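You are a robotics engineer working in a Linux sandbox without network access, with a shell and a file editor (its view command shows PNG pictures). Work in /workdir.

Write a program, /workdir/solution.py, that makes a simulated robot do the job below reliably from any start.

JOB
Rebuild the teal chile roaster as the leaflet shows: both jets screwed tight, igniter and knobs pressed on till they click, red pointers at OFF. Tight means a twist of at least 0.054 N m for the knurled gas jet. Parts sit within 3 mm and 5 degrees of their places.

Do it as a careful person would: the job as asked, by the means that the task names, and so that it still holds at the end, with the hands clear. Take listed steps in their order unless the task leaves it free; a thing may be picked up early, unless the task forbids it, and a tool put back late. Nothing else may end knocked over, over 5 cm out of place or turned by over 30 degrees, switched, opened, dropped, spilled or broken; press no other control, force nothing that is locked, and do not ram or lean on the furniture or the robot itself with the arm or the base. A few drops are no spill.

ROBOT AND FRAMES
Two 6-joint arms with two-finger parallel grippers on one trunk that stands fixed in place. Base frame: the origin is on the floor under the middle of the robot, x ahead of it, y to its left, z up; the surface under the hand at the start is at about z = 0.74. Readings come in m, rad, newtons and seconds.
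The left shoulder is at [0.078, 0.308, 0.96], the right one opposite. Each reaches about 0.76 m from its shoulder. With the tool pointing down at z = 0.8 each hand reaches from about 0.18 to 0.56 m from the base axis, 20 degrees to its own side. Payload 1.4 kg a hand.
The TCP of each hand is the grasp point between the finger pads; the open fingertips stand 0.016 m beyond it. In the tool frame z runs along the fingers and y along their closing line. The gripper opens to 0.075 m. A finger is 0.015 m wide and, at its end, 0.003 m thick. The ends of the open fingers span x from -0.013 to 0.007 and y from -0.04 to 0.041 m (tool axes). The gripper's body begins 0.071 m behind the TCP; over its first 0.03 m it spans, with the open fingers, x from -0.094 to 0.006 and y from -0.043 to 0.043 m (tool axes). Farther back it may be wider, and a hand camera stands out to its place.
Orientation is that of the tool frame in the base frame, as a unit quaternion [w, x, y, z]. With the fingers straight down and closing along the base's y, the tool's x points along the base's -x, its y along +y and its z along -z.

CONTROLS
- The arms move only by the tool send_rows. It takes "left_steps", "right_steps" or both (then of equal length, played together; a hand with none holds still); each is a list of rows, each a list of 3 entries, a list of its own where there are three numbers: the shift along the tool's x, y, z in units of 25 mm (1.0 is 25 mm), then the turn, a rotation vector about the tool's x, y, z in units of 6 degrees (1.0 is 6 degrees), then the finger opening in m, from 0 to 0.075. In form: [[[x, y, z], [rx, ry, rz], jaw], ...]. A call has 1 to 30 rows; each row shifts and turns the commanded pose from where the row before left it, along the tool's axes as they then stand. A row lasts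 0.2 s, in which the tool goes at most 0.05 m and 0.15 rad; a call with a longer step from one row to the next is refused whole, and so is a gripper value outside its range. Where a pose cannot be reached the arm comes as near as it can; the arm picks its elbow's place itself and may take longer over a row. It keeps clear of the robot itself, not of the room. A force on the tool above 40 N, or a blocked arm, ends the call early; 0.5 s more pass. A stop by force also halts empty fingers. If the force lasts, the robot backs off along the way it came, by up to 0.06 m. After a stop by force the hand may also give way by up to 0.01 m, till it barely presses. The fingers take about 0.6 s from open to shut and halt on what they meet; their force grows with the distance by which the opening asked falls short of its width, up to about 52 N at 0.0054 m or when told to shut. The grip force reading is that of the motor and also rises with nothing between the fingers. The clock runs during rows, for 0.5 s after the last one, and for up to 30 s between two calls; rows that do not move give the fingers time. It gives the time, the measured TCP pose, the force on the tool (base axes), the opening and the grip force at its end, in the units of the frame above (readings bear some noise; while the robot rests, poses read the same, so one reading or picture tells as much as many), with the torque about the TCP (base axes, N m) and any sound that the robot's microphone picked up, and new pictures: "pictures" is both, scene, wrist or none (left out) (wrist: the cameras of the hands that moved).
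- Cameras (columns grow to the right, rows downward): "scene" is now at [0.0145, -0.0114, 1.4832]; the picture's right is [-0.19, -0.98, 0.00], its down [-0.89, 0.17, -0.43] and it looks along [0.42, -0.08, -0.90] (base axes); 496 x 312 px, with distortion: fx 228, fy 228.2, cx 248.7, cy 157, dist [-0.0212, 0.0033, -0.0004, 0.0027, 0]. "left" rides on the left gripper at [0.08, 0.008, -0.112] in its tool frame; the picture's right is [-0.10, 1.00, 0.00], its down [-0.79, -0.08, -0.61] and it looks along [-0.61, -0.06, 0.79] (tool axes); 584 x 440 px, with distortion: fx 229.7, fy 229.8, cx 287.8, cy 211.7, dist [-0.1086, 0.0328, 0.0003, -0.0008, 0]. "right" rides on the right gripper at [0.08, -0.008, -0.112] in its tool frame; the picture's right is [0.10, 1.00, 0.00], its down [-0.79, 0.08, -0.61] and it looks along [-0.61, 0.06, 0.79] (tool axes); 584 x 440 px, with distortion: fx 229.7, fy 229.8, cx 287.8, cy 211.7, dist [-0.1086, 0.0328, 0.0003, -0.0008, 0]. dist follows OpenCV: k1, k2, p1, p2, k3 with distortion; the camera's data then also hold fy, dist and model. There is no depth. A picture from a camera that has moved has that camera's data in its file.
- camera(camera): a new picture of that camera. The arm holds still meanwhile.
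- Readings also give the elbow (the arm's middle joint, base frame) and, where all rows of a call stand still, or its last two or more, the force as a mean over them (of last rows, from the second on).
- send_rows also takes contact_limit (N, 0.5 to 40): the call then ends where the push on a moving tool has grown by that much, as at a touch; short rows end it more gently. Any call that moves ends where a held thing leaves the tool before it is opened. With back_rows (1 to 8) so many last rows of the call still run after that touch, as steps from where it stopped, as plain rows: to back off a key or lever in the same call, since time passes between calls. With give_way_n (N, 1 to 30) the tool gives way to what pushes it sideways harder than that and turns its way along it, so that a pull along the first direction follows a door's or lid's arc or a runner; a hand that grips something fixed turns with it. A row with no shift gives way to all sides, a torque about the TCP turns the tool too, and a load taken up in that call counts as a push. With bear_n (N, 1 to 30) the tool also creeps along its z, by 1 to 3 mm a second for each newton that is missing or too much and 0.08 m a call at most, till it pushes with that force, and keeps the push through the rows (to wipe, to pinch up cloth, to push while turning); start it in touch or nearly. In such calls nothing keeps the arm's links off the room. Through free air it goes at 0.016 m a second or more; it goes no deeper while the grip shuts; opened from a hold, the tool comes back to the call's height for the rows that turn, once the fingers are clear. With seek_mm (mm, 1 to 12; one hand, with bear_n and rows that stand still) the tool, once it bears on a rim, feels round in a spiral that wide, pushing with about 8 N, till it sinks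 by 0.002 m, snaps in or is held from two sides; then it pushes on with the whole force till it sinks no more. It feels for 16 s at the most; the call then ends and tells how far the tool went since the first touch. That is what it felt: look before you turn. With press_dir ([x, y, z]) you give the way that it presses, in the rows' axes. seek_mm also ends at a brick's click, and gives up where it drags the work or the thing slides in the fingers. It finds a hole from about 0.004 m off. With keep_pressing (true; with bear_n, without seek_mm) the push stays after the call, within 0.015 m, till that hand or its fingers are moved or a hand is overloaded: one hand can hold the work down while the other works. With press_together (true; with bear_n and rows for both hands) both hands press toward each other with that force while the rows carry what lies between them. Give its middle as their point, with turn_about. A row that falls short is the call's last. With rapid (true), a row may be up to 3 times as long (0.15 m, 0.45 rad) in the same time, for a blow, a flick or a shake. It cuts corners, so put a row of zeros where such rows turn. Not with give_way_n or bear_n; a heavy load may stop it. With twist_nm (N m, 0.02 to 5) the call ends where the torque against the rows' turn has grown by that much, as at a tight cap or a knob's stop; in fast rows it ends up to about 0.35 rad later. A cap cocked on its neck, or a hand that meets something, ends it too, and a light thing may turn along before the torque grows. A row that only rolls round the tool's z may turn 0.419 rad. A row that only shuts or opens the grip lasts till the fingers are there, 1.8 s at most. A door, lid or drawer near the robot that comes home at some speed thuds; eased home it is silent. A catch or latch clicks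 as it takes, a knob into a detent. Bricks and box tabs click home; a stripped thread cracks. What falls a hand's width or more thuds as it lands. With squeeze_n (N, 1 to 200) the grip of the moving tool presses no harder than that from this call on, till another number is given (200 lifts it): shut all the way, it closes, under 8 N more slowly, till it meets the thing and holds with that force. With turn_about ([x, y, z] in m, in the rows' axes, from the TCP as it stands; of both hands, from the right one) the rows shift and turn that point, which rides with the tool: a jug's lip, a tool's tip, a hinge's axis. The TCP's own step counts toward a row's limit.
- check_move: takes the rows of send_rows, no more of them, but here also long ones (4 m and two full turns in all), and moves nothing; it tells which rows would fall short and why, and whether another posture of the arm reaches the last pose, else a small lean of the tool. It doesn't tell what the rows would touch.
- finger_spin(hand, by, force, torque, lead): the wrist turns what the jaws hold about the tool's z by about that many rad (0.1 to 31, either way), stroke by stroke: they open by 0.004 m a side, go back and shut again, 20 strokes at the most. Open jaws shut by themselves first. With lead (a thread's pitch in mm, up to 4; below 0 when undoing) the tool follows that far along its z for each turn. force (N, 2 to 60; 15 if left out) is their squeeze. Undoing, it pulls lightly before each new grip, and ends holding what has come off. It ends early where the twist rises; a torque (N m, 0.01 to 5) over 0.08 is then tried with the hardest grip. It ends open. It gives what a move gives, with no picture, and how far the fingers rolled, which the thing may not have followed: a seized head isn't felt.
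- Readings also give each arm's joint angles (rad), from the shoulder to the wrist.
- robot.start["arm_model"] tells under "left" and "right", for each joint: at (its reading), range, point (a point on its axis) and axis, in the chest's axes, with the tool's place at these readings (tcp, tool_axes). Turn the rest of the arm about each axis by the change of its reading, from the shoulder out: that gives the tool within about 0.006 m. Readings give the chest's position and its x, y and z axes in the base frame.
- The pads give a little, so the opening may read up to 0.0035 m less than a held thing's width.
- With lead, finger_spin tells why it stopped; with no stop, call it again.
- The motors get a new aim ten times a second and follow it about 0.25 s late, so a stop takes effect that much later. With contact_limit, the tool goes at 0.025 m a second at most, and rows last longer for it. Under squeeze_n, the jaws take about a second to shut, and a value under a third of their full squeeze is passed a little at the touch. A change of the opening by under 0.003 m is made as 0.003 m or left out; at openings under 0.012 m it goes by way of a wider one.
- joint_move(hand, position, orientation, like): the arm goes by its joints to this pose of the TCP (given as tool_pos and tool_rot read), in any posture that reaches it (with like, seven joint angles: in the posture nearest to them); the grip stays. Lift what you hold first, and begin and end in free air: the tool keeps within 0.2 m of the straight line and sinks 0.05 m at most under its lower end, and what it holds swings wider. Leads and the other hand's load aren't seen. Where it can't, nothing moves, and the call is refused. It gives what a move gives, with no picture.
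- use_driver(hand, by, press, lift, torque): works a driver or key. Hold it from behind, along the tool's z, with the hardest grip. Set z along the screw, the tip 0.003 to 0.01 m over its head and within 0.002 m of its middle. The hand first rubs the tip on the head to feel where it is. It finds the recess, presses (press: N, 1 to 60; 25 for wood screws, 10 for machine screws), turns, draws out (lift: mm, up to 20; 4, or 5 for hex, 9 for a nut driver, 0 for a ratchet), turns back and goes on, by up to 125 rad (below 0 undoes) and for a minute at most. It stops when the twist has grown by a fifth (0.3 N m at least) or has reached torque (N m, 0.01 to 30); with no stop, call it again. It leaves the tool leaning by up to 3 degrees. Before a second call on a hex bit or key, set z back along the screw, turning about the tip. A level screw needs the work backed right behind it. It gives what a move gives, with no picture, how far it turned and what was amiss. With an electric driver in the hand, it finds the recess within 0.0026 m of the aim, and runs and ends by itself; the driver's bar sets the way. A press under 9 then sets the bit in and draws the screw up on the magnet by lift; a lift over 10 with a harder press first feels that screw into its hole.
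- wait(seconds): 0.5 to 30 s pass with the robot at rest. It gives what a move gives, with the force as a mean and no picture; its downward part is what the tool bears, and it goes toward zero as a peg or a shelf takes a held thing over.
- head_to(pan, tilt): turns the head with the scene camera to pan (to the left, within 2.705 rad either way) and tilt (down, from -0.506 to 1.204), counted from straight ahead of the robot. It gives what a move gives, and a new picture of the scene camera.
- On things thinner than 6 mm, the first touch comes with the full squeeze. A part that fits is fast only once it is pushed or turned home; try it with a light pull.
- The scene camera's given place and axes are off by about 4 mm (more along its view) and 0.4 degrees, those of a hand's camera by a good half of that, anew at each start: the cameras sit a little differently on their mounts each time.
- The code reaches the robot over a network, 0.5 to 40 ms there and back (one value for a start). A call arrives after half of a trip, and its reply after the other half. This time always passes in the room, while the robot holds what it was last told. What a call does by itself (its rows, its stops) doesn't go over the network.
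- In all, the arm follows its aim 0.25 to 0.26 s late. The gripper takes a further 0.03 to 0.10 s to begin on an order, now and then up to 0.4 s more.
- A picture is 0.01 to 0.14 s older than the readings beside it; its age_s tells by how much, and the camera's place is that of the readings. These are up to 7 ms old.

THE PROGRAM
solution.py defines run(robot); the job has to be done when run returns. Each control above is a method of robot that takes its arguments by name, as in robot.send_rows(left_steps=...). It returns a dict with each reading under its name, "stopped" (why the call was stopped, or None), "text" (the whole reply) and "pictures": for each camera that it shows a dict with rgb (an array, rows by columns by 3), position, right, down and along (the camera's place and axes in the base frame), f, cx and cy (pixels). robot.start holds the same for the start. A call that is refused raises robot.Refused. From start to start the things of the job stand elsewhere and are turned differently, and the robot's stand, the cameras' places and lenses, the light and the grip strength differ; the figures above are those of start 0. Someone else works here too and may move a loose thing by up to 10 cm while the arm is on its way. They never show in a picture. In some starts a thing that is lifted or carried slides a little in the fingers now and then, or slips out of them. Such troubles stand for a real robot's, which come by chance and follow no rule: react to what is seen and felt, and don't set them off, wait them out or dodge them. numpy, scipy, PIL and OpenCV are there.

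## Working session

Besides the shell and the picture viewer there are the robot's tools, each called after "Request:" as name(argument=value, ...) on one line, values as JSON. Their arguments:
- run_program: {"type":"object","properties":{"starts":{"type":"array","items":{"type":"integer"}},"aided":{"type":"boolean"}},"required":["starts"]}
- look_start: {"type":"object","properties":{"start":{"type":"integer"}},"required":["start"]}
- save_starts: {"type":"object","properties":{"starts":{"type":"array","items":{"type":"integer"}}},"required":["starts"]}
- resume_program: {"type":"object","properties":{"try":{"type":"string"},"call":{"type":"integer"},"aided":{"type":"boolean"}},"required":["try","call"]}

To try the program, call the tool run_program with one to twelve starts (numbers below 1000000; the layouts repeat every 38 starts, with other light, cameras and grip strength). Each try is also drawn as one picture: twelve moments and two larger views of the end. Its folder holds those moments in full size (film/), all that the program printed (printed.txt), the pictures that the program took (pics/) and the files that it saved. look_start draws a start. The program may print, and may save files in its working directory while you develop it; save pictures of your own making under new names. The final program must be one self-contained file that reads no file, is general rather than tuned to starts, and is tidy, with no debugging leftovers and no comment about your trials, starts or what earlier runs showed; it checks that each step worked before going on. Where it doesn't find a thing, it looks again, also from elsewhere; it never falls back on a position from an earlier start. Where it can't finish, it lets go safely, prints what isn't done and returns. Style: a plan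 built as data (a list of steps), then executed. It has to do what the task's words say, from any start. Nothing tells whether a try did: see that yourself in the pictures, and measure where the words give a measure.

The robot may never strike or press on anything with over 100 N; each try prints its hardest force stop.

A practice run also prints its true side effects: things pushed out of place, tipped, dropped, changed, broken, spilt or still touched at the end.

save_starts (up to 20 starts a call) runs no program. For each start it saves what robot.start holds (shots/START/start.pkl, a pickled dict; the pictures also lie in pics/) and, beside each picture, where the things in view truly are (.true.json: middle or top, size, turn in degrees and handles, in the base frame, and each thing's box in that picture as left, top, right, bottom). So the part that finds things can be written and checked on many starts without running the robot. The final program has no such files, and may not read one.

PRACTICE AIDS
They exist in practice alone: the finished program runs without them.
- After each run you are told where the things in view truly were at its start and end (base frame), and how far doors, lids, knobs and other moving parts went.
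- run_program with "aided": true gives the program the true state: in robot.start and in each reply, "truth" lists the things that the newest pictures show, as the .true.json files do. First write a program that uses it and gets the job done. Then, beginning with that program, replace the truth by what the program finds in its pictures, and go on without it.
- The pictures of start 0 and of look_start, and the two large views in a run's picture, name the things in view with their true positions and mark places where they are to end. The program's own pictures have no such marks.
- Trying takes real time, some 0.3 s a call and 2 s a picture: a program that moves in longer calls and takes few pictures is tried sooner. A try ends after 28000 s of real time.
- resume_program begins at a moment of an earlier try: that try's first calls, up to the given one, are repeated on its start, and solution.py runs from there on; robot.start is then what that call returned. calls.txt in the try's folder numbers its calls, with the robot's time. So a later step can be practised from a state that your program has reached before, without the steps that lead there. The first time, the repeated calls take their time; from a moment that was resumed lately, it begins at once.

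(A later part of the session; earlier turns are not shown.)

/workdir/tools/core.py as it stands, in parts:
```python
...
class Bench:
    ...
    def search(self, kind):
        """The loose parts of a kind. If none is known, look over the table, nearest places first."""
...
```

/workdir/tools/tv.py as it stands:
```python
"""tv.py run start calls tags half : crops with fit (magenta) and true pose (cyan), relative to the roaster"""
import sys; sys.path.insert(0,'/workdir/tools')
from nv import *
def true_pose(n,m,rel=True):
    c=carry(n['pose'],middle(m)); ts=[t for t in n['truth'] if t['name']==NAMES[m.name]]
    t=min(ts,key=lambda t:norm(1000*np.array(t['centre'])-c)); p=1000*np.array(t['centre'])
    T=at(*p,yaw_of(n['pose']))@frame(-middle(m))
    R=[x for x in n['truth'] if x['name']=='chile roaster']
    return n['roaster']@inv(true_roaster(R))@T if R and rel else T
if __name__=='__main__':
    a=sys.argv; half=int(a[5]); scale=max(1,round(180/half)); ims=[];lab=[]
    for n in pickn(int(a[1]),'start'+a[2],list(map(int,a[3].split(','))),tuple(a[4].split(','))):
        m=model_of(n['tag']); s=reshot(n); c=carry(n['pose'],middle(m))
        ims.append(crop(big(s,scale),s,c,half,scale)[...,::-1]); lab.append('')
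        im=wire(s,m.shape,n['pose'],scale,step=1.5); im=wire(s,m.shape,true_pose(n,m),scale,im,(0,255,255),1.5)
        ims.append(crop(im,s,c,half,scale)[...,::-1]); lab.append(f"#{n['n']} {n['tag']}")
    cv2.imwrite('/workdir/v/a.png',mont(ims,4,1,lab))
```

```bash
cd /workdir; python tools/lg.py 39 26 2 0 140 | cut -c1-200 | grep -v "sight stand\|sight board" | head -80; cat tools/raw.py
```

```text
##### 039_start26
#0 ===== get_bearings real 0 cpu 0
#1 overview roaster (655.9 101.7 798.8 | yaw 1.5 tilt 0.3) s0.57 n453 | err (-644.7 -103.8 0.0 | 0.0 0.0 -2.0)
#1 overview board (618.9 394.6 740.4 | yaw 0.1 tilt 0.1) s0.86 n140 
#1 overview stand (505.6 -196.1 740.1 | yaw 0.1 tilt 0.0) s1.00 n80 
#3 fingers (260.8 299.6 910.2 | yaw -155.8 tilt 0.2) s0.81 n96 [-0.2 -1.1 -0.2] 
#6 sight roaster s0.83 n390 (-6.4 -16.1 6.8 | -3.0 -2.4 -2.0) 2.95 | err (11.2 -2.1 0.0 | 0.0 0.0 -0.5)
#9 fingers (262.3 -300.0 909.2 | yaw -50.3 tilt 0.4) s0.92 n96 [ 0.7 1.6 -1.3] 
#12 sight roaster s0.83 n388 (-6.5 15.8 11.0 | 0.7 -2.3 0.9) 2.55 | err (7.9 -2.1 0.0 | 0.0 0.0 -0.2)
#12 ===== bring_roaster real 21 cpu 3
#16 sight roaster s0.62 n346 (2.4 0.9 2.7 | 0.2 0.2 -0.0) 2.88 | err (6.1 0.4 0.0 | 0.0 0.0 -0.2)
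#21 reached (0.6 -0.9 -0.2 | -0.1 -0.1 -0.2)
#22 gripped 17.80 18.80 (1.0 -0.5 -0.2 | -0.0 -0.2 -0.1)
#33 drag (466.8 103.4 819.4 | yaw -44.1 tilt 34.4) (5.2 0.2 1.6 | -0.9 -0.8 0.7) 17.00 17.80
#38 sight roaster s0.67 n369 (3.3 1.9 0.6 | -0.0 0.0 1.9) 0.87 | err (2.9 -2.0 0.0 | 0.0 0.0 -2.2)
#41 sight roaster s0.72 n332 (-1.4 0.4 -0.2 | -0.3 0.2 -0.0) 1.37 | err (5.5 -0.5 0.0 | 0.0 0.0 -0.4)
#46 reached (-0.1 0.5 0.3 | 0.1 -0.1 0.0)
#47 gripped 17.80 18.80 (0.2 0.6 0.2 | 0.1 -0.3 0.1)
#61 drag (375.8 101.3 820.4 | yaw -41.0 tilt 14.2) (10.3 -1.9 2.2 | -1.3 -1.6 0.0) 17.00 17.80
#66 sight roaster s0.77 n344 (2.9 1.7 -0.2 | -0.2 0.3 2.7) 1.78 | err (2.0 -4.5 0.0 | 0.0 0.0 -3.8)
#69 sight roaster s0.83 n319 (-1.1 1.8 -0.1 | -0.3 0.4 0.1) 4.11 | err (4.6 -3.0 0.0 | 0.0 0.0 -1.1)
#73 reached (1.2 0.5 0.7 | 0.0 -0.3 0.0)
#74 gripped 17.80 18.80 (1.2 0.5 0.6 | -0.0 -0.4 0.0)
#85 ** send_rows left hand out of reach, approached as far as the arm can: row 2 (row 2: the arm would meet the robot's body; short by 0.006 m and 0.0 rad)
#88 drag (297.1 98.4 819.4 | yaw -37.3 tilt 1.5) (20.7 -4.8 1.7 | -0.9 -0.8 -1.0) 17.00 17.40
#93 sight roaster s0.81 n342 (1.2 4.7 0.1 | -0.4 0.2 3.6) 3.39 | err (2.5 -5.8 0.0 | 0.0 0.0 -3.9)
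#96 sight roaster s0.79 n325 (-0.5 -1.1 0.1 | -0.1 0.1 -0.1) 2.92 | err (3.7 -1.6 0.0 | 0.0 0.0 -0.4)
#100 reached (0.7 -0.4 1.4 | 0.0 0.1 0.1)
#101 gripped 17.40 18.80 (0.9 -0.3 1.3 | 0.1 -0.1 0.1)
#105 ** send_rows left hand out of reach, approached as far as the arm can: row 3 (row 3: the arm would meet the robot's body; short by 0.005 m and 0.017 rad)
#106 ** send_rows left hand out of reach, approached as far as the arm can: row 2 (row 2: the arm would meet the robot's body; short by 0.007 m and 0.017 rad)
#115 drag (289.6 96.8 818.7 | yaw -35.9 tilt 2.6) (28.7 -6.4 0.4 | -1.7 -1.9 -1.4) 17.00 17.40
#120 sight roaster s0.82 n327 (2.0 2.1 0.1 | 0.0 -0.0 0.6) 0.26 | err (3.3 -3.5 0.0 | 0.0 0.0 -1.3)
#123 sight roaster s0.77 n324 (-0.9 -0.8 -0.1 | -0.1 0.1 -0.1) 3.90 | err (5.1 -1.7 0.0 | 0.0 0.0 -0.8)
#129 reached (6.3 -5.6 3.3 | -0.7 -1.0 -0.1)
#130 gripped 0.00 18.80 (8.6 -9.8 4.0 | -1.6 -1.3 -0.1)
#130 TROUBLE the fingers did not close on the part
#136 sight roaster s0.83 n319 (-0.4 -0.6 -0.1 | -0.1 0.1 -0.1) 1.29 | err (4.7 -1.9 0.0 | 0.0 0.0 -0.7)
#140 reached (0.2 -0.3 1.0 | -0.1 -0.1 -0.2)
Traceback (most recent call last):
  File "/workdir/tools/dr.py", line 79, in go
    if body: body(B(REC[0]))
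             ~~~~^^^^^^^^^^^
  File "/workdir/tools/dr.py", line 107, in body
    for work in (get_bearings,bring_roaster,Bench.survey_parts): core.persist(b,work)
                                                                 ~~~~~~~~~~~~^^^^^^^^
  File "/workdir/tools/dr.py", line 76, in logged
    say('=====',work.__name__,*[s.name for s in a],'real %.0f cpu %.0f'%(time.time()-T0,time.process_time())); return persist(bench,work,*a)
                                                                                                                      ~~~~~~~^^^^^^^^^^^^^^^
  File "/workdir/tools/core.py", line 1982, in persist
    raise Trouble(str(trouble))
core.Trouble: the fingers did not close on the part
import sys; sys.path.insert(0,'/workdir/tools')
from dr import *
def raw(run,start,a,b,side='right'):
    L=pickle.load(open(f'/workdir/runs/{run:03d}_start{start}/log.pkl','rb'))
    for i in range(a-1,b):
        name,k,r=L[i]
        if side+'_tool_pos' not in r: print(i+1,name); continue
        w,x,y,z=r[side+'_tool_rot']; T=frame(1000*np.array(r[side+'_tool_pos'])); T[:3,:3]=Rotation.from_quat([x,y,z,w]).as_matrix()
        print(i+1,name[:6],'t%.1f'%r['time_s'],T[:3,3],'z',np.round(T[:2,2]*57.3,1),'F',r[side+'_wrist_force'],'M',r[side+'_torque'],'w%.1f'%(1000*r[side+'_width']),k or '',r.get('stopped') or '')
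if __name__=='__main__': raw(*map(int,sys.argv[1:5]),*sys.argv[5:])
```

```bash
cd /workdir; ls runs | sed 's/_.*//' | uniq -c | tail -12; grep -h " load " runs/039_start3/log.txt | head -5 | cut -c1-260; cat tools/t_load.py; cat tools/nv.py
```

```text
      1 030
      1 031
      8 032
      2 033
      2 034
      4 035
      1 036
      8 037
     10 038
      6 039
      1 040
      1 041
#146 t240 load pan support (262.5 -164.6 828.7 | yaw 40.0 tilt 0.7) s1.00 n52 (0.5 0.1 0.0 | 0.1 0.4 -0.8) | err [-2.5 -0.7  3. ] rel [-2.  -1.4  3. ] true [-70.2 -45.3  25.5] tilt 1 dyaw 1.0
#190 t328 load pan support (404.6 -196.9 834.1 | yaw 129.7 tilt 0.7) s1.00 n54 (-1.1 0.3 -0.2 | -0.5 -0.4 -0.5) | err [ 0.6 -1.5  0.8] rel [ 1.  -2.   0.8] true [ 44.3 -63.4  33.5] tilt 1 dyaw 0.7
#222 t394 load pan support (289.4 -33.7 818.1 | yaw -52.8 tilt 1.9) s0.52 n62 (4.6 2.0 0.3 | -2.4 3.1 2.0) | err [-4.1  4.2 -0.1] rel [-3.8  3.5 -0.1] true [-54.5  53.9  17.5] tilt 3 dyaw -1.8
#231 t411 load pan support (292.2 -35.2 817.3 | yaw -47.6 tilt 4.6) s0.50 n51 (0.8 -2.1 0.4 | 1.1 0.6 -2.9) | err [-4.9  4.  -1.1] rel [-4.5  3.2 -1.1] true [-48.9  57.5  18.5] tilt 7 dyaw 0.4
#241 t431 load pan support (300.8 -23.9 829.1 | yaw -50.9 tilt 2.1) s0.64 n63 (0.7 -1.8 0.1 | 2.4 -0.3 -0.2) | err [-5.2  5.3 -0.2] rel [-4.8  4.5 -0.2] true [-42.7  66.2  29.5] tilt 4 dyaw 1.1
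"""in-hand fit bias: error (away from camera, left, up) of a refit from the logged pose"""
import sys; sys.path.insert(0,'/workdir/tools')
from tv import *
runs=eval(sys.argv[1]); names=sys.argv[2:]
rows={}
for r in runs:
  for f in sorted(glob.glob(f'/workdir/runs/{r:03d}_start*/notes.pkl')):
    cnt={}
    for n in pickle.load(open(f,'rb')):
        if not n['tag'].startswith('load'): continue
        m=model_of(n['tag'])
        if names and not any(x in m.name for x in names): continue
        cnt[m]=cnt.get(m,0)+1
        if cnt[m]>2: continue
        s=reshot(n); T=true_pose(n,m); hand=s.bodies[0][1]
        if norm((T-n['pose'])[:3,3])>9: continue
        held=inv(hand)@T; lever=np.eye(6); lever[:3,3:]=np.cross(np.eye(3),(held-PADS)[:3,3]).T; lever=np.kron(np.eye(2),hand[:3,:3])@lever
        doubt=lever@np.diag(np.r_[2,0.7,1.2,np.radians([1.5,3,2])]**2)@lever.T
        fit=fit_edges(s,m,T,doubt,(9,6,4,3,2,2))
        e=carry(fit.pose,middle(m))-carry(T,middle(m)); a=(T-s.pose)[:2,3]; a/=norm(a)
        e0=carry(n['pose'],middle(m))-carry(T,middle(m))
        rows.setdefault(m.name,[]).append([e[:2]@a,a[0]*e[1]-a[1]*e[0],e[2],fit.score,e0[:2]@a,a[0]*e0[1]-a[1]*e0[0],e0[2]])
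for k,v in rows.items():
    v=np.array(v); print(k.ljust(18),len(v),'new',np.median(v[:,:3],0),'+-',v[:,:3].std(0),'s%.2f'%np.median(v[:,3]),'logged',np.median(v[:,4:],0),'+-',v[:,4:].std(0))
"""nv.py run start out n1,n2.. [tagprefix] [half] : crops of fits"""
import sys; sys.path.insert(0,'/workdir/tools')
from dr import *
def model_of(tag): return next((m for m in (*KINDS,*LANDMARKS) if tag.endswith(m.name)),None)
def view(items,out,half=45,scale=5,cols=4,plain=False):
    ims=[];lab=[]
    for n in items:
        m=model_of(n['tag']); s=reshot(n); c=carry(n['pose'],middle(m)) if isinstance(m,Kind) else n['pose'][:3,3]
        if plain: ims.append(crop(big(s,scale),s,c,half,scale)[...,::-1]); lab.append('')
        ims.append(crop(wire(s,m.shape,n['pose'],scale,step=1.5),s,c,half,scale)[...,::-1]); lab.append(f"#{n['n']} {n['tag']}")
    cv2.imwrite('/workdir/v/'+out,mont(ims,cols,1,lab))
def pickn(run,start,calls,pre=('inspect','load','again')):
    return [n for n in notes(run,start) if n['n'] in calls and n['tag'].startswith(pre)]
if __name__=='__main__':
    a=sys.argv; half=int(a[5]) if len(a)>5 else 45
    view(pickn(int(a[1]),'start'+a[2],list(map(int,a[3].split(','))),tuple(a[4].split(',')) if len(a)>4 else ('inspect','load','again')),'a.png',half,max(1,round(200/half)),plain=len(a)>6)
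```

```bash
cd /workdir; cat > tools/t_slide.py <<'EOF'
import sys,glob,re,numpy as np
np.set_printoptions(precision=1,suppress=True)
for r in eval(sys.argv[1]):
  for f in sorted(glob.glob(f'/workdir/runs/{r:03d}_start*/log.txt')):
    row=[]; first=False
    for l in open(f):
        if ' gripped ' in l: first=True
        if 'left the tool' in l: row.append('LEFT')
        m=re.search(r'#(\d+) t\d+ load ([a-z ]+) \(.*?\) s(\S+) n\d+ \((.*?)\|.*?err \[(.*?)\].* tilt (\d+)',l)
        if m and first and 'watched' not in m[2]:
            first=False; sh=np.array(m[4].split(),float); e=np.array(m[5].split(),float); p=e-sh
            row.append('%s %.1f/%.1f/%s°(%.1f)'%(m[2].split()[-1][:4],np.hypot(*p[:2]),p[2],m[6],np.hypot(*e[:2])))
    print(f.split('/')[-2],' '.join(row))
EOF
python tools/t_slide.py "[37,38,39]"
```

```text
037_start0 jet 2.1/1.2/1°(1.8) jet 2.6/1.1/1°(2.0) jet 1.6/1.8/0°(1.8) jet 2.9/1.8/1°(1.6) igni 3.6/1.1/1°(4.7) igni 5.2/6.7/0°(5.6) body 5.7/0.3/1°(5.6) ring 7.9/-0.3/1°(6.9) cove 8.9/-1.4/1°(5.3) ring 5.9/1.0/1°(5.9) cove 5.6/0.0/0°(5.3) cove 7.0/-3.3/0°(7.4)
037_start1 jet 3.4/1.4/2°(2.2) jet 3.7/2.8/0°(2.5) igni 2.1/-0.4/90°(2.6) igni 6.7/5.2/2°(7.3)
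037_start10 jet 1.3/0.2/4°(1.0) jet 3.4/0.7/2°(0.4)
037_start11 jet 4.0/1.7/1°(2.0) jet 5.2/2.4/1°(3.1) igni 5.3/0.9/91°(4.5) igni 4.9/-2.1/1°(3.2) igni 3.0/7.0/1°(2.7) body 4.4/0.5/1°(3.9) ring 3.1/0.8/1°(3.7) cove 6.1/-1.4/2°(1.8) ring 1.1/1.5/0°(1.4) ring 4.1/6.0/0°(4.1) ring 2.6/6.2/0°(3.0) ring 3.3/5.2/1°(3.4) ring 2.4/1.1/0°(1.8)
037_start20 jet 2.8/-0.6/1°(2.0) jet 2.0/-4.5/0°(1.8) jet 5.2/0.6/1°(4.4) jet 2.5/-2.8/1°(1.1) jet 3.6/0.3/90°(3.4) jet 4.8/1.7/89°(2.1)
037_start32 jet 5.5/2.5/1°(5.3) jet 5.3/-4.4/0°(5.7) jet 4.9/2.9/1°(4.9) jet 4.1/0.5/89°(4.3) jet 4.2/0.5/145°(3.6) jet 7.3/-0.7/88°(4.6) jet 9.0/8.2/145°(6.5)
037_start34 jet 4.3/-1.2/1°(3.1) jet 2.4/0.1/0°(1.8)
037_start9 jet 5.1/1.5/2°(2.2) jet 2.7/0.7/1°(2.0) igni 3.5/0.0/91°(3.2) igni 2.6/-3.5/2°(0.9) body 3.2/0.8/1°(2.7) ring 2.9/0.7/2°(1.6) cove 7.2/-4.5/1°(2.5) ring 3.4/4.7/4°(3.0) ring 3.5/6.1/1°(4.1) ring 5.2/6.3/0°(4.4) ring 0.4/2.7/0°(0.4) ring 0.9/2.5/1°(1.1)
038_start0 ring 5.3/-0.2/1°(4.4) ring 8.2/0.4/1°(3.8) ring 6.5/1.3/1°(3.7) cove 6.6/0.0/2°(4.6) cove 7.5/1.3/1°(4.0) cove 6.5/1.5/1°(4.3) ring 4.8/-0.1/1°(5.4) cove 2.8/2.3/1°(3.4) supp 1.9/0.9/1°(4.3) supp 1.1/0.3/0°(6.2) supp 3.8/0.3/4°(2.5) supp 10.7/1.2/1°(7.6) knob 5.8/2.5/1°(5.5) knob 4.8/2.7/1°(3.9) scre 6.3/17.5/1°(4.4)
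038_start13 body 2.3/0.6/0°(1.3) ring 1.3/-1.5/1°(0.1) cove 4.9/-0.6/5°(0.8) ring 1.8/-0.2/1°(0.5) cove 1.4/1.2/1°(0.7) supp 6.8/1.4/1°(3.7) supp 4.2/-3.4/1°(5.4) supp 12.5/-0.8/1°(6.9) supp 24.4/-3.9/1°(27.7) supp 22.0/-6.4/2°(26.2) supp 2.3/0.8/0°(2.2) supp 3.9/0.4/1°(3.3) supp 22.2/-9.5/4°(19.0) knob 3.0/2.8/1°(2.5) knob 1.7/5.2/1°(3.0)
038_start2 body 3.1/1.1/0°(2.6) ring 3.0/-0.5/0°(2.3) cove 6.3/-0.6/1°(3.7) ring 3.2/-0.8/0°(2.9) cove 2.6/2.5/1°(1.6) supp 2.1/3.3/1°(2.0) supp 4.7/3.3/1°(3.4) supp 8.3/-1.3/1°(10.9) supp 7.0/4.8/1°(5.1) supp 17.9/-9.3/22°(21.2) supp 3.0/1.3/1°(1.8) knob 2.5/1.7/0°(1.9) knob 1.9/2.0/1°(1.5) scre 3.1/-5.1/3°(2.3)
038_start22 body 6.2/0.9/1°(4.1) ring 2.1/-0.9/0°(2.0) cove 1.6/-2.3/7°(1.3) ring 1.2/-0.8/0°(1.4) cove 4.4/0.8/1°(5.0) supp 18.1/3.8/6°(18.3) supp 1.9/0.4/1°(1.2) supp 8.2/0.2/1°(5.7) supp 2.9/0.6/0°(2.2) knob 5.9/2.9/1°(5.5) knob 2.6/3.5/1°(2.1) scre 4.4/-6.1/2°(1.6)
038_start23 LEFT LEFT ring 4.1/-3.9/4°(3.0) ring 7.3/1.2/1°(3.2) cove 8.2/0.4/3°(4.4) cove 6.1/-0.8/0°(3.0) cove 4.4/1.4/1°(2.6) ring 5.0/-1.0/0°(5.0) cove 4.7/0.5/1°(4.3) supp 6.0/1.2/0°(3.4) supp 3.6/4.2/1°(2.3) supp 8.6/4.2/3°(4.5) supp 3.5/0.1/0°(5.8) knob 5.5/0.5/1°(5.4) knob 2.5/-0.6/1°(2.7) scre 6.8/2.1/2°(6.4)
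038_start3 body 2.9/0.7/0°(2.6) ring 5.1/-0.8/2°(1.3) cove 3.4/-1.6/7°(0.7) ring 2.3/0.9/0°(2.9) cove 3.9/2.0/1°(3.8) supp 4.8/0.7/1°(5.0) supp 3.7/0.5/1°(4.0) supp 8.9/2.1/0°(5.6) supp 11.0/1.3/0°(6.7) knob 4.0/4.8/1°(3.1) knob 4.4/6.1/1°(3.9)
038_start31 body 4.0/0.1/0°(2.6) ring 4.6/-2.0/1°(3.4) cove 6.4/-1.8/5°(3.6) ring 3.3/-1.0/1°(2.8) cove 3.5/1.8/1°(3.5) supp 7.1/2.8/1°(5.7) supp 25.2/-4.0/2°(28.5) supp 1.2/5.6/3°(6.4) supp 16.1/-13.6/25°(17.2) supp 8.8/-19.2/32°(12.8) supp 8.4/2.4/1°(6.1) supp 6.5/2.8/1°(4.5) knob 3.5/2.7/1°(3.2) knob 2.4/3.2/1°(1.3) LEFT LEFT LEFT LEFT scre 7.4/3.2/9°(6.0)
038_start5 body 1.4/5.3/1°(1.9) ring 1.9/-1.1/4°(1.4) cove 6.2/0.2/3°(1.7) ring 0.9/0.0/2°(0.8) cove 3.4/1.4/1°(3.8) supp 7.0/1.9/1°(4.3) supp 9.7/0.4/0°(6.1) knob 3.3/0.8/0°(1.7) knob 2.6/1.7/1°(2.3) scre 6.8/-2.5/1°(2.9)
038_start7 body 0.6/0.3/1°(0.9) ring 2.6/-1.2/8°(2.1) LEFT LEFT ring 2.1/0.7/1°(2.3) cove 1.5/1.1/1°(1.5) supp 3.8/0.2/1°(3.4) supp 4.9/3.6/1°(4.2) supp 4.3/2.3/1°(2.6) knob 3.9/4.1/1°(3.5) scre 1.7/-6.8/5°(2.5)
038_start9 body 2.5/1.7/1°(1.7) ring 2.9/0.7/3°(0.7) cove 5.0/0.0/2°(0.8) ring 2.7/1.1/0°(2.7) cove 1.1/1.7/0°(1.6) supp 6.0/5.0/2°(5.2) supp 9.3/0.2/1°(5.6) supp 13.6/2.4/2°(6.2) supp 4.4/1.7/1°(3.4) knob 1.3/0.5/1°(0.7) knob 1.3/3.9/1°(1.0) scre 0.4/-2.5/1°(2.8) scre 3.8/19.7/16°(5.2) scre 4.2/17.7/14°(4.4)
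039_start0 supp 7.5/1.6/2°(5.7) supp 3.0/3.0/0°(1.6) supp 8.6/1.9/1°(6.3) supp 36.8/-0.3/10°(37.7) scre 4.4/7.2/3°(2.1)
039_start13 supp 3.2/-0.3/5°(2.6) supp 2.5/3.2/1°(2.0) supp 3.0/-0.3/1°(1.6) supp 1.2/2.3/0°(2.3) scre 2.1/7.0/1°(3.6)
039_start23 supp 2.9/2.3/3°(2.2) LEFT LEFT supp 5.9/0.8/1°(5.4) supp 4.1/2.2/0°(2.2) LEFT LEFT
039_start26 
039_start3 supp 3.1/3.0/1°(2.6) supp 2.5/1.0/1°(1.6) supp 9.0/-0.4/3°(5.9) scre 1.3/4.5/4°(2.9)
039_start9 supp 4.9/4.0/1°(5.3) supp 3.4/4.8/1°(3.9) supp 9.8/2.1/1°(6.4) supp 4.8/2.4/1°(3.5) supp 2.7/6.1/3°(2.4) supp 2.4/1.8/3°(2.4) scre 8.2/-7.7/3°(3.0) scre 3.8/-3.3/2°(1.5)
```

```bash
cd /workdir; python tools/lg.py 39 '*' 0 | cut -c1-420; python tools/nv.py 39 3 146,190,222,231 load 70 1
```

```text
##### 039_start0
#0 t0 get_bearings:
#13 t28 bring_roaster: #78<send_rows right hand out of reach, approached as far as the arm can> #79<send_rows right hand out of reach, approached as far as the arm can> #102<send_rows right hand out of reach, approached as far as the arm can> #103<send_rows right hand out of reach, approached as far as the arm can> !!#126[something is in the fingers' way] #138<send_rows right hand out of reach, approached as far as t
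#182 t263 survey_parts:
#195 t293 left pan support: R41 !!#205[something is in the fingers' way] R41 via l.51 d17.1 l.35 d17.0 l.38 d16.9 l.41 d17.1 l.34 d17.0 l.28 d17.3 l.37 d16.8 l.34 d17.2 l.33 d17.2 l.37 d16.8 l.30 d16.5 l.49 d17.1 l.28 d17.3 !!#341[the pan support does not go into its seat] via l.53 d17.2 l.36 d17.2 l.43 d17.4 l.34 d17.6 l.41 d17.3 l.40 d17.3 l.24 d17.5 l.29 d17.6 l.28 d17.4 l.26 d17.5 l.31 d17.5 l.25 d17.4 l.23 d17.4
#459 t812 stand_back: l.87 d15.2
#473 t840 right pan support: R2 !!#476[the pan support is not where it was] R2 !!#481[the pan support is not where it was] R7 l.90 d17.3 l.85 d17.7 l.86 d1.4 i.87 i.91 [0.8 0.4 -2. ] 0.49 -0.45 T[-0.3 0.5 -0.5] 0
#531 t947 left pan support: R4 l.58 d17.2 l.43 d17.3 l.29 d17.2 l.32 d17.1 l.39 d16.9 l.34 d16.9 l.41 d16.9 l.34 d17.2 l.38 d17.4 l.34 d17.1 l.40 d17.1 l.35 d17.3 l.37 d17.2 !!#660[the pan support does not go into its seat] l.17 d17.5 l.19 d17.4 l.31 d17.3 l.34 d17.6 l.34 d17.3 l.31 d17.3 l.26 d17.3 l.16 d17.5 l.30 d17.4 l.25 d17.3 l.35 d17.3 l.13 d17.6 l.28 d17.3 !!#785[the pan support does not go into its seat] l.1
#901 t1668 stand_back: l.26 d15.5
#913 t1693 right pan support: R4 !!#916[the pan support is not where it was] R4 !!#930[something is in the fingers' way] R4 l.08 d1.7 i.22 i.35 T[43.8 23.9 -25.5] 90 !!#963[the pan support is not on its seat] !!#963[GIVEN UP the pan support is not on its seat]
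#963 t1786 stand_back:
#964 t1789 on the supports: R114 #974<send_rows stopped in row 1 (right hand): the force on the tool pass> !!#974[the right arm stopped: stopped in row 1 (right hand): the forc] R112 l.54 #991<send_rows left hand out of reach, approached as far as the arm can:> l.55 d3.3 i.32 i.15 T[-18.3 -0.4 -23.5] 23 !!#1014[the roasting screen is not on its seat] !!#1070[no roasting screen is to be found] !!#1070[GIVEN UP no roas
#1070 t2011 stand_back:
#1071 t2017 stand_back: END t2017 real 2247 cpu 85
##### 039_start13
#0 t0 get_bearings:
#14 t32 bring_roaster: #81<send_rows right hand out of reach, approached as far as the arm can> #107<send_rows right hand out of reach, approached as far as the arm can> #108<send_rows right hand out of reach, approached as far as the arm can>
#122 t182 survey_parts:
#135 t211 left pan support: R30 via l.95 d16.0 l.83 d15.6 l.70 d16.3 l.73 d16.5 l.91 d17.0 l.86 d17.4 l.85 d17.2 l.73 d17.8 l.87 d18.5 l.86 d18.7 l.82 d18.9 l.71 d19.2 l.84 d19.5 !!#258[the pan support does not go into its seat] via l.77 d19.6 l.85 d19.1 l.89 d19.3 l.84 d19.6 l.87 d19.2 l.86 d19.1 l.84 d19.4 l.83 d20.1 l.91 d19.1 l.84 d18.9 l.83 d19.1 l.82 d19.1 l.86 d19.2 !!#366[the pan support does not go into its 
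#472 t849 stand_back: l.90 d18.3
#485 t874 right pan support: R0 !!#488[the pan support is not where it was] R1 l.88 d17.1 l.82 d17.3 l.82 d17.4 l.84 d1.3 i.94 i.92 [-0.1 -0.5 -1.5] 0.52 -0.08 T[-0.8 1.6 -0.5] 0
#551 t1002 left pan support: R5 l.22 d-0.1 i.95 i.97 [0.3 -0.3 -0.5] 0.38 -0.27 T[0.5 -0.6 -0.5] 0
#582 t1060 right pan support: R5 l.00 d0.6 i.86 i.94 [0.5 -0.1 -1.1] 0.31 -0.65 T[1.5 0.7 -0.5] 0
#613 t1118 on the supports: R15 l.61 #659<send_rows left hand out of reach, approached as far as the arm can:> l.70 d2.1 i.69 i.67 [0.2 -2. 1.9] 0.46 0.08 T[0.9 -1. -0.5] 0
#681 t1262 stand_back: END t1267 real 1432 cpu 45
##### 039_start23
#0 t0 get_bearings:
#14 t32 bring_roaster: #59<send_rows stopped in row 3 (right hand): the arm was blocked; the c> !!#59[the right arm stopped: stopped in row 3 (right hand): the arm ] #78<send_rows right hand out of reach, approached as far as the arm can>
#83 t129 survey_parts:
#96 t159 left pan support: R6 l.96 d1.2 i.87 i.91 [-0.2 -0.5 -1.9] 0.98 -1.48 T[-0.9 -0.6 -0.5] 0
#126 t221 right pan support: R8 #137<send_rows stopped in row 4 (right hand): the held thing left the to> !!#137[the right arm stopped: stopped in row 4 (right hand): the held] R4 l.67 d16.8 l.76 d16.8 l.70 d17.2 l.69 d17.2 l.75 d17.3 l.68 d17.6 l.65 d17.7 l.67 d1.9 i.83 i.94 [0.8 0.5 0.7] 1.11 0.75 T[-1. 0.9 -0.5] 0
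#229 t412 left pan support: R1506 !!#229[no finger gets behind the pan support] R34 l.95 d1.1 i.81 i.84 [0.4 0.2 -1.2] 0.28 -0.47 T[1.6 -0.6 -0.5] 0
#283 t529 right pan support: !!#332[no pan support is to be found] !!#383[no pan support is to be found] !!#434[no pan support is to be found] !!#434[GIVEN UP no pan support is to be found]
#434 t790 stand_back:
#435 t794 on the supports: R164 via #447<send_rows stopped in row 8 (right hand): the held thing left the to> !!#447[the right arm stopped: stopped in row 8 (right hand): the held] R348 !!#453[the roasting screen lies where no hand can take it] !!#508[no roasting screen is to be found] !!#508[GIVEN UP no roasting screen is to be found]
#508 t934 stand_back:
#509 t938 stand_back: END t938 real 1034 cpu 146
##### 039_start26
#0 t0 get_bearings:
Traceback (most recent call last):
  File "/workdir/tools/dr.py", line 79, in go
    if body: body(B(REC[0]))
             ~~~~^^^^^^^^^^^
  File "/workdir/tools/dr.py", line 107, in body
    for work in (get_bearings,bring_roaster,Bench.survey_parts): core.persist(b,work)
                                                                 ~~~~~~~~~~~~^^^^^^^^
  File "/workdir/tools/dr.py", line 76, in logged
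    say('=====',work.__name__,*[s.name for s in a],'real %.0f cpu %.0f'%(time.time()-T0,time.process_time())); return persist(bench,work,*a)
                                                                                                                      ~~~~~~~^^^^^^^^^^^^^^^
  File "/workdir/tools/core.py", line 1982, in persist
    raise Trouble(str(trouble))
core.Trouble: the fingers did not close on the part
#12 t24 bring_roaster: #85<send_rows left hand out of reach, approached as far as the arm can:> #105<send_rows left hand out of reach, approached as far as the arm can:> #106<send_rows left hand out of reach, approached as far as the arm can:> !!#130[the fingers did not close on the part] #145<send_rows left hand out of reach, approached as far as the arm can:> #146<send_rows left hand out of reach, approached as far
##### 039_start3
#0 t0 get_bearings:
#14 t32 bring_roaster: #71<send_rows right hand out of reach, approached as far as the arm can> #96<send_rows right hand out of reach, approached as far as the arm can>
#111 t165 survey_parts:
#124 t194 left pan support: R101 !!#134[something is in the fingers' way] R101 via l.00 d2.7 R73 !!#165[something is in the fingers' way] R72 #175<send_rows stopped in row 3 (right hand): the force on the tool pass> !!#175[the right arm stopped: stopped in row 3 (right hand): the forc] !!#175[GIVEN UP the right arm stopped: stopped in row 3 (right hand):]
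#175 t296 stand_back:
#176 t299 right pan support: R0 l.00 d0.1 i.77 i.93 [0.1 -1.2 -1.5] 1.08 -0.93 T[-0.6 1.3 -0.5] 0
#208 t364 left pan support: R5 l.52 d15.4 l.50 d16.6 l.64 d16.2 l.43 d16.1 l.48 d16.3 l.36 d16.3 l.53 d16.3 l.55 d16.5 l.32 d15.9 l.34 d15.9 l.47 d16.2 l.52 d16.6 l.48 d16.5 !!#340[the pan support does not go into its seat] l.41 d16.4 l.43 d6.3 i.57 i.13 [8.6 6.7 5.6] 4.18 -0.34 T[40.2 -25.7 -25.5] 58 !!#373[the pan support does not sit right] R1 !!#378[the pan support is not where it was] !!#378[GIVEN UP the pan sup
#378 t691 stand_back:
#379 t695 right pan support: R1 !!#386[the fingers did not close on the part] R1 !!#397[the fingers did not close on the part] R1 !!#407[the fingers did not close on the part] !!#407[GIVEN UP the fingers did not close on the part]
#407 t742 stand_back:
#408 t745 on the supports: R53 l.56 #423<send_rows left hand out of reach, approached as far as the arm can:> l.63 d-0.2 i.28 i.26 T[-18.7 -2.4 -21.5] 24 !!#441[the roasting screen is not on its seat] !!#496[no roasting screen is to be found] !!#552[no roasting screen is to be found] !!#552[GIVEN UP no roasting screen is to be found]
#552 t1068 stand_back:
#553 t1074 stand_back: END t1074 real 1222 cpu 87
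##### 039_start9
#0 t0 get_bearings:
#13 t28 bring_roaster: #23<send_rows stopped in row 4 (left hand): the arm was blocked; the co> !!#23[the left arm stopped: stopped in row 4 (left hand): the arm wa]
#75 t128 survey_parts:
#88 t157 left pan support: R5 l.00 d2.1 i.88 i.94 [0. 0.3 -0.7] 0.57 -1.12 T[-0.6 0. -0.5] 0
#116 t212 right pan support: R5 l.36 d21.0 l.52 d20.8 l.54 d20.6 l.50 d20.5 l.52 d20.5 l.47 d20.7 l.40 d20.6 l.47 d20.8 l.44 d4.4 i.26 i.14 T[-19.6 -20.3 -24.5] 72 !!#223[the pan support is not on its seat] R5 l.10 d26.3 l.40 d25.4 l.44 d24.5 l.15 d20.0 l.26 d22.6 l.47 d21.9 l.55 d21.6 l.48 d20.5 l.54 d20.7 l.53 d20.5 l.57 d21.1 l.54 d20.8 l.64 d21.3 !!#351[the pan support does not go into its seat] l.37 d2.8 i.19 i.
#376 t712 stand_back:
#377 t717 left pan support: R0 !!#386[something is in the fingers' way] R0 l.96 d17.2 l.96 d17.4 l.98 d1.4 i.79 i.95 [0.4 0.2 -2.2] 0.71 -0.92 T[0.4 -0.9 -0.5] 0
#440 t840 right pan support: !!#489[no pan support is to be found] L603 !!#498[no finger gets behind the pan support] L89 via l.90 d4.2 L0 l.59 d16.5 l.69 d16.5 l.58 d17.1 l.59 d17.6 l.52 d17.0 l.55 d17.4 l.64 d17.9 l.37 d18.5 l.46 d18.9 l.45 d18.1 l.64 d18.1 l.57 d18.7 l.48 d18.9 !!#645[the pan support does not go into its seat] !!#645[GIVEN UP the pan support does not go into its seat]
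#645 t1231 stand_back: l.54 d19.4 l.59 d19.7 l.51 d20.0 l.44 d20.7 l.46 d20.2 l.31 d20.5 l.53 d20.5 l.46 d20.2 l.51 d3.4
#729 t1392 on the supports: R44 l.45 d-6.7 i.16 i.16 T[13. -187.4 -105.5] 20 !!#757[the roasting screen is not on its seat] L27 via l.68 d0.6 L2 !!#799[the roasting screen is not where it was] !!#861[no roasting screen is to be found] !!#861[GIVEN UP no roasting screen is to be found]
#861 t1686 stand_back:
#862 t1693 stand_back: END t1693 real 2017 cpu 125
```

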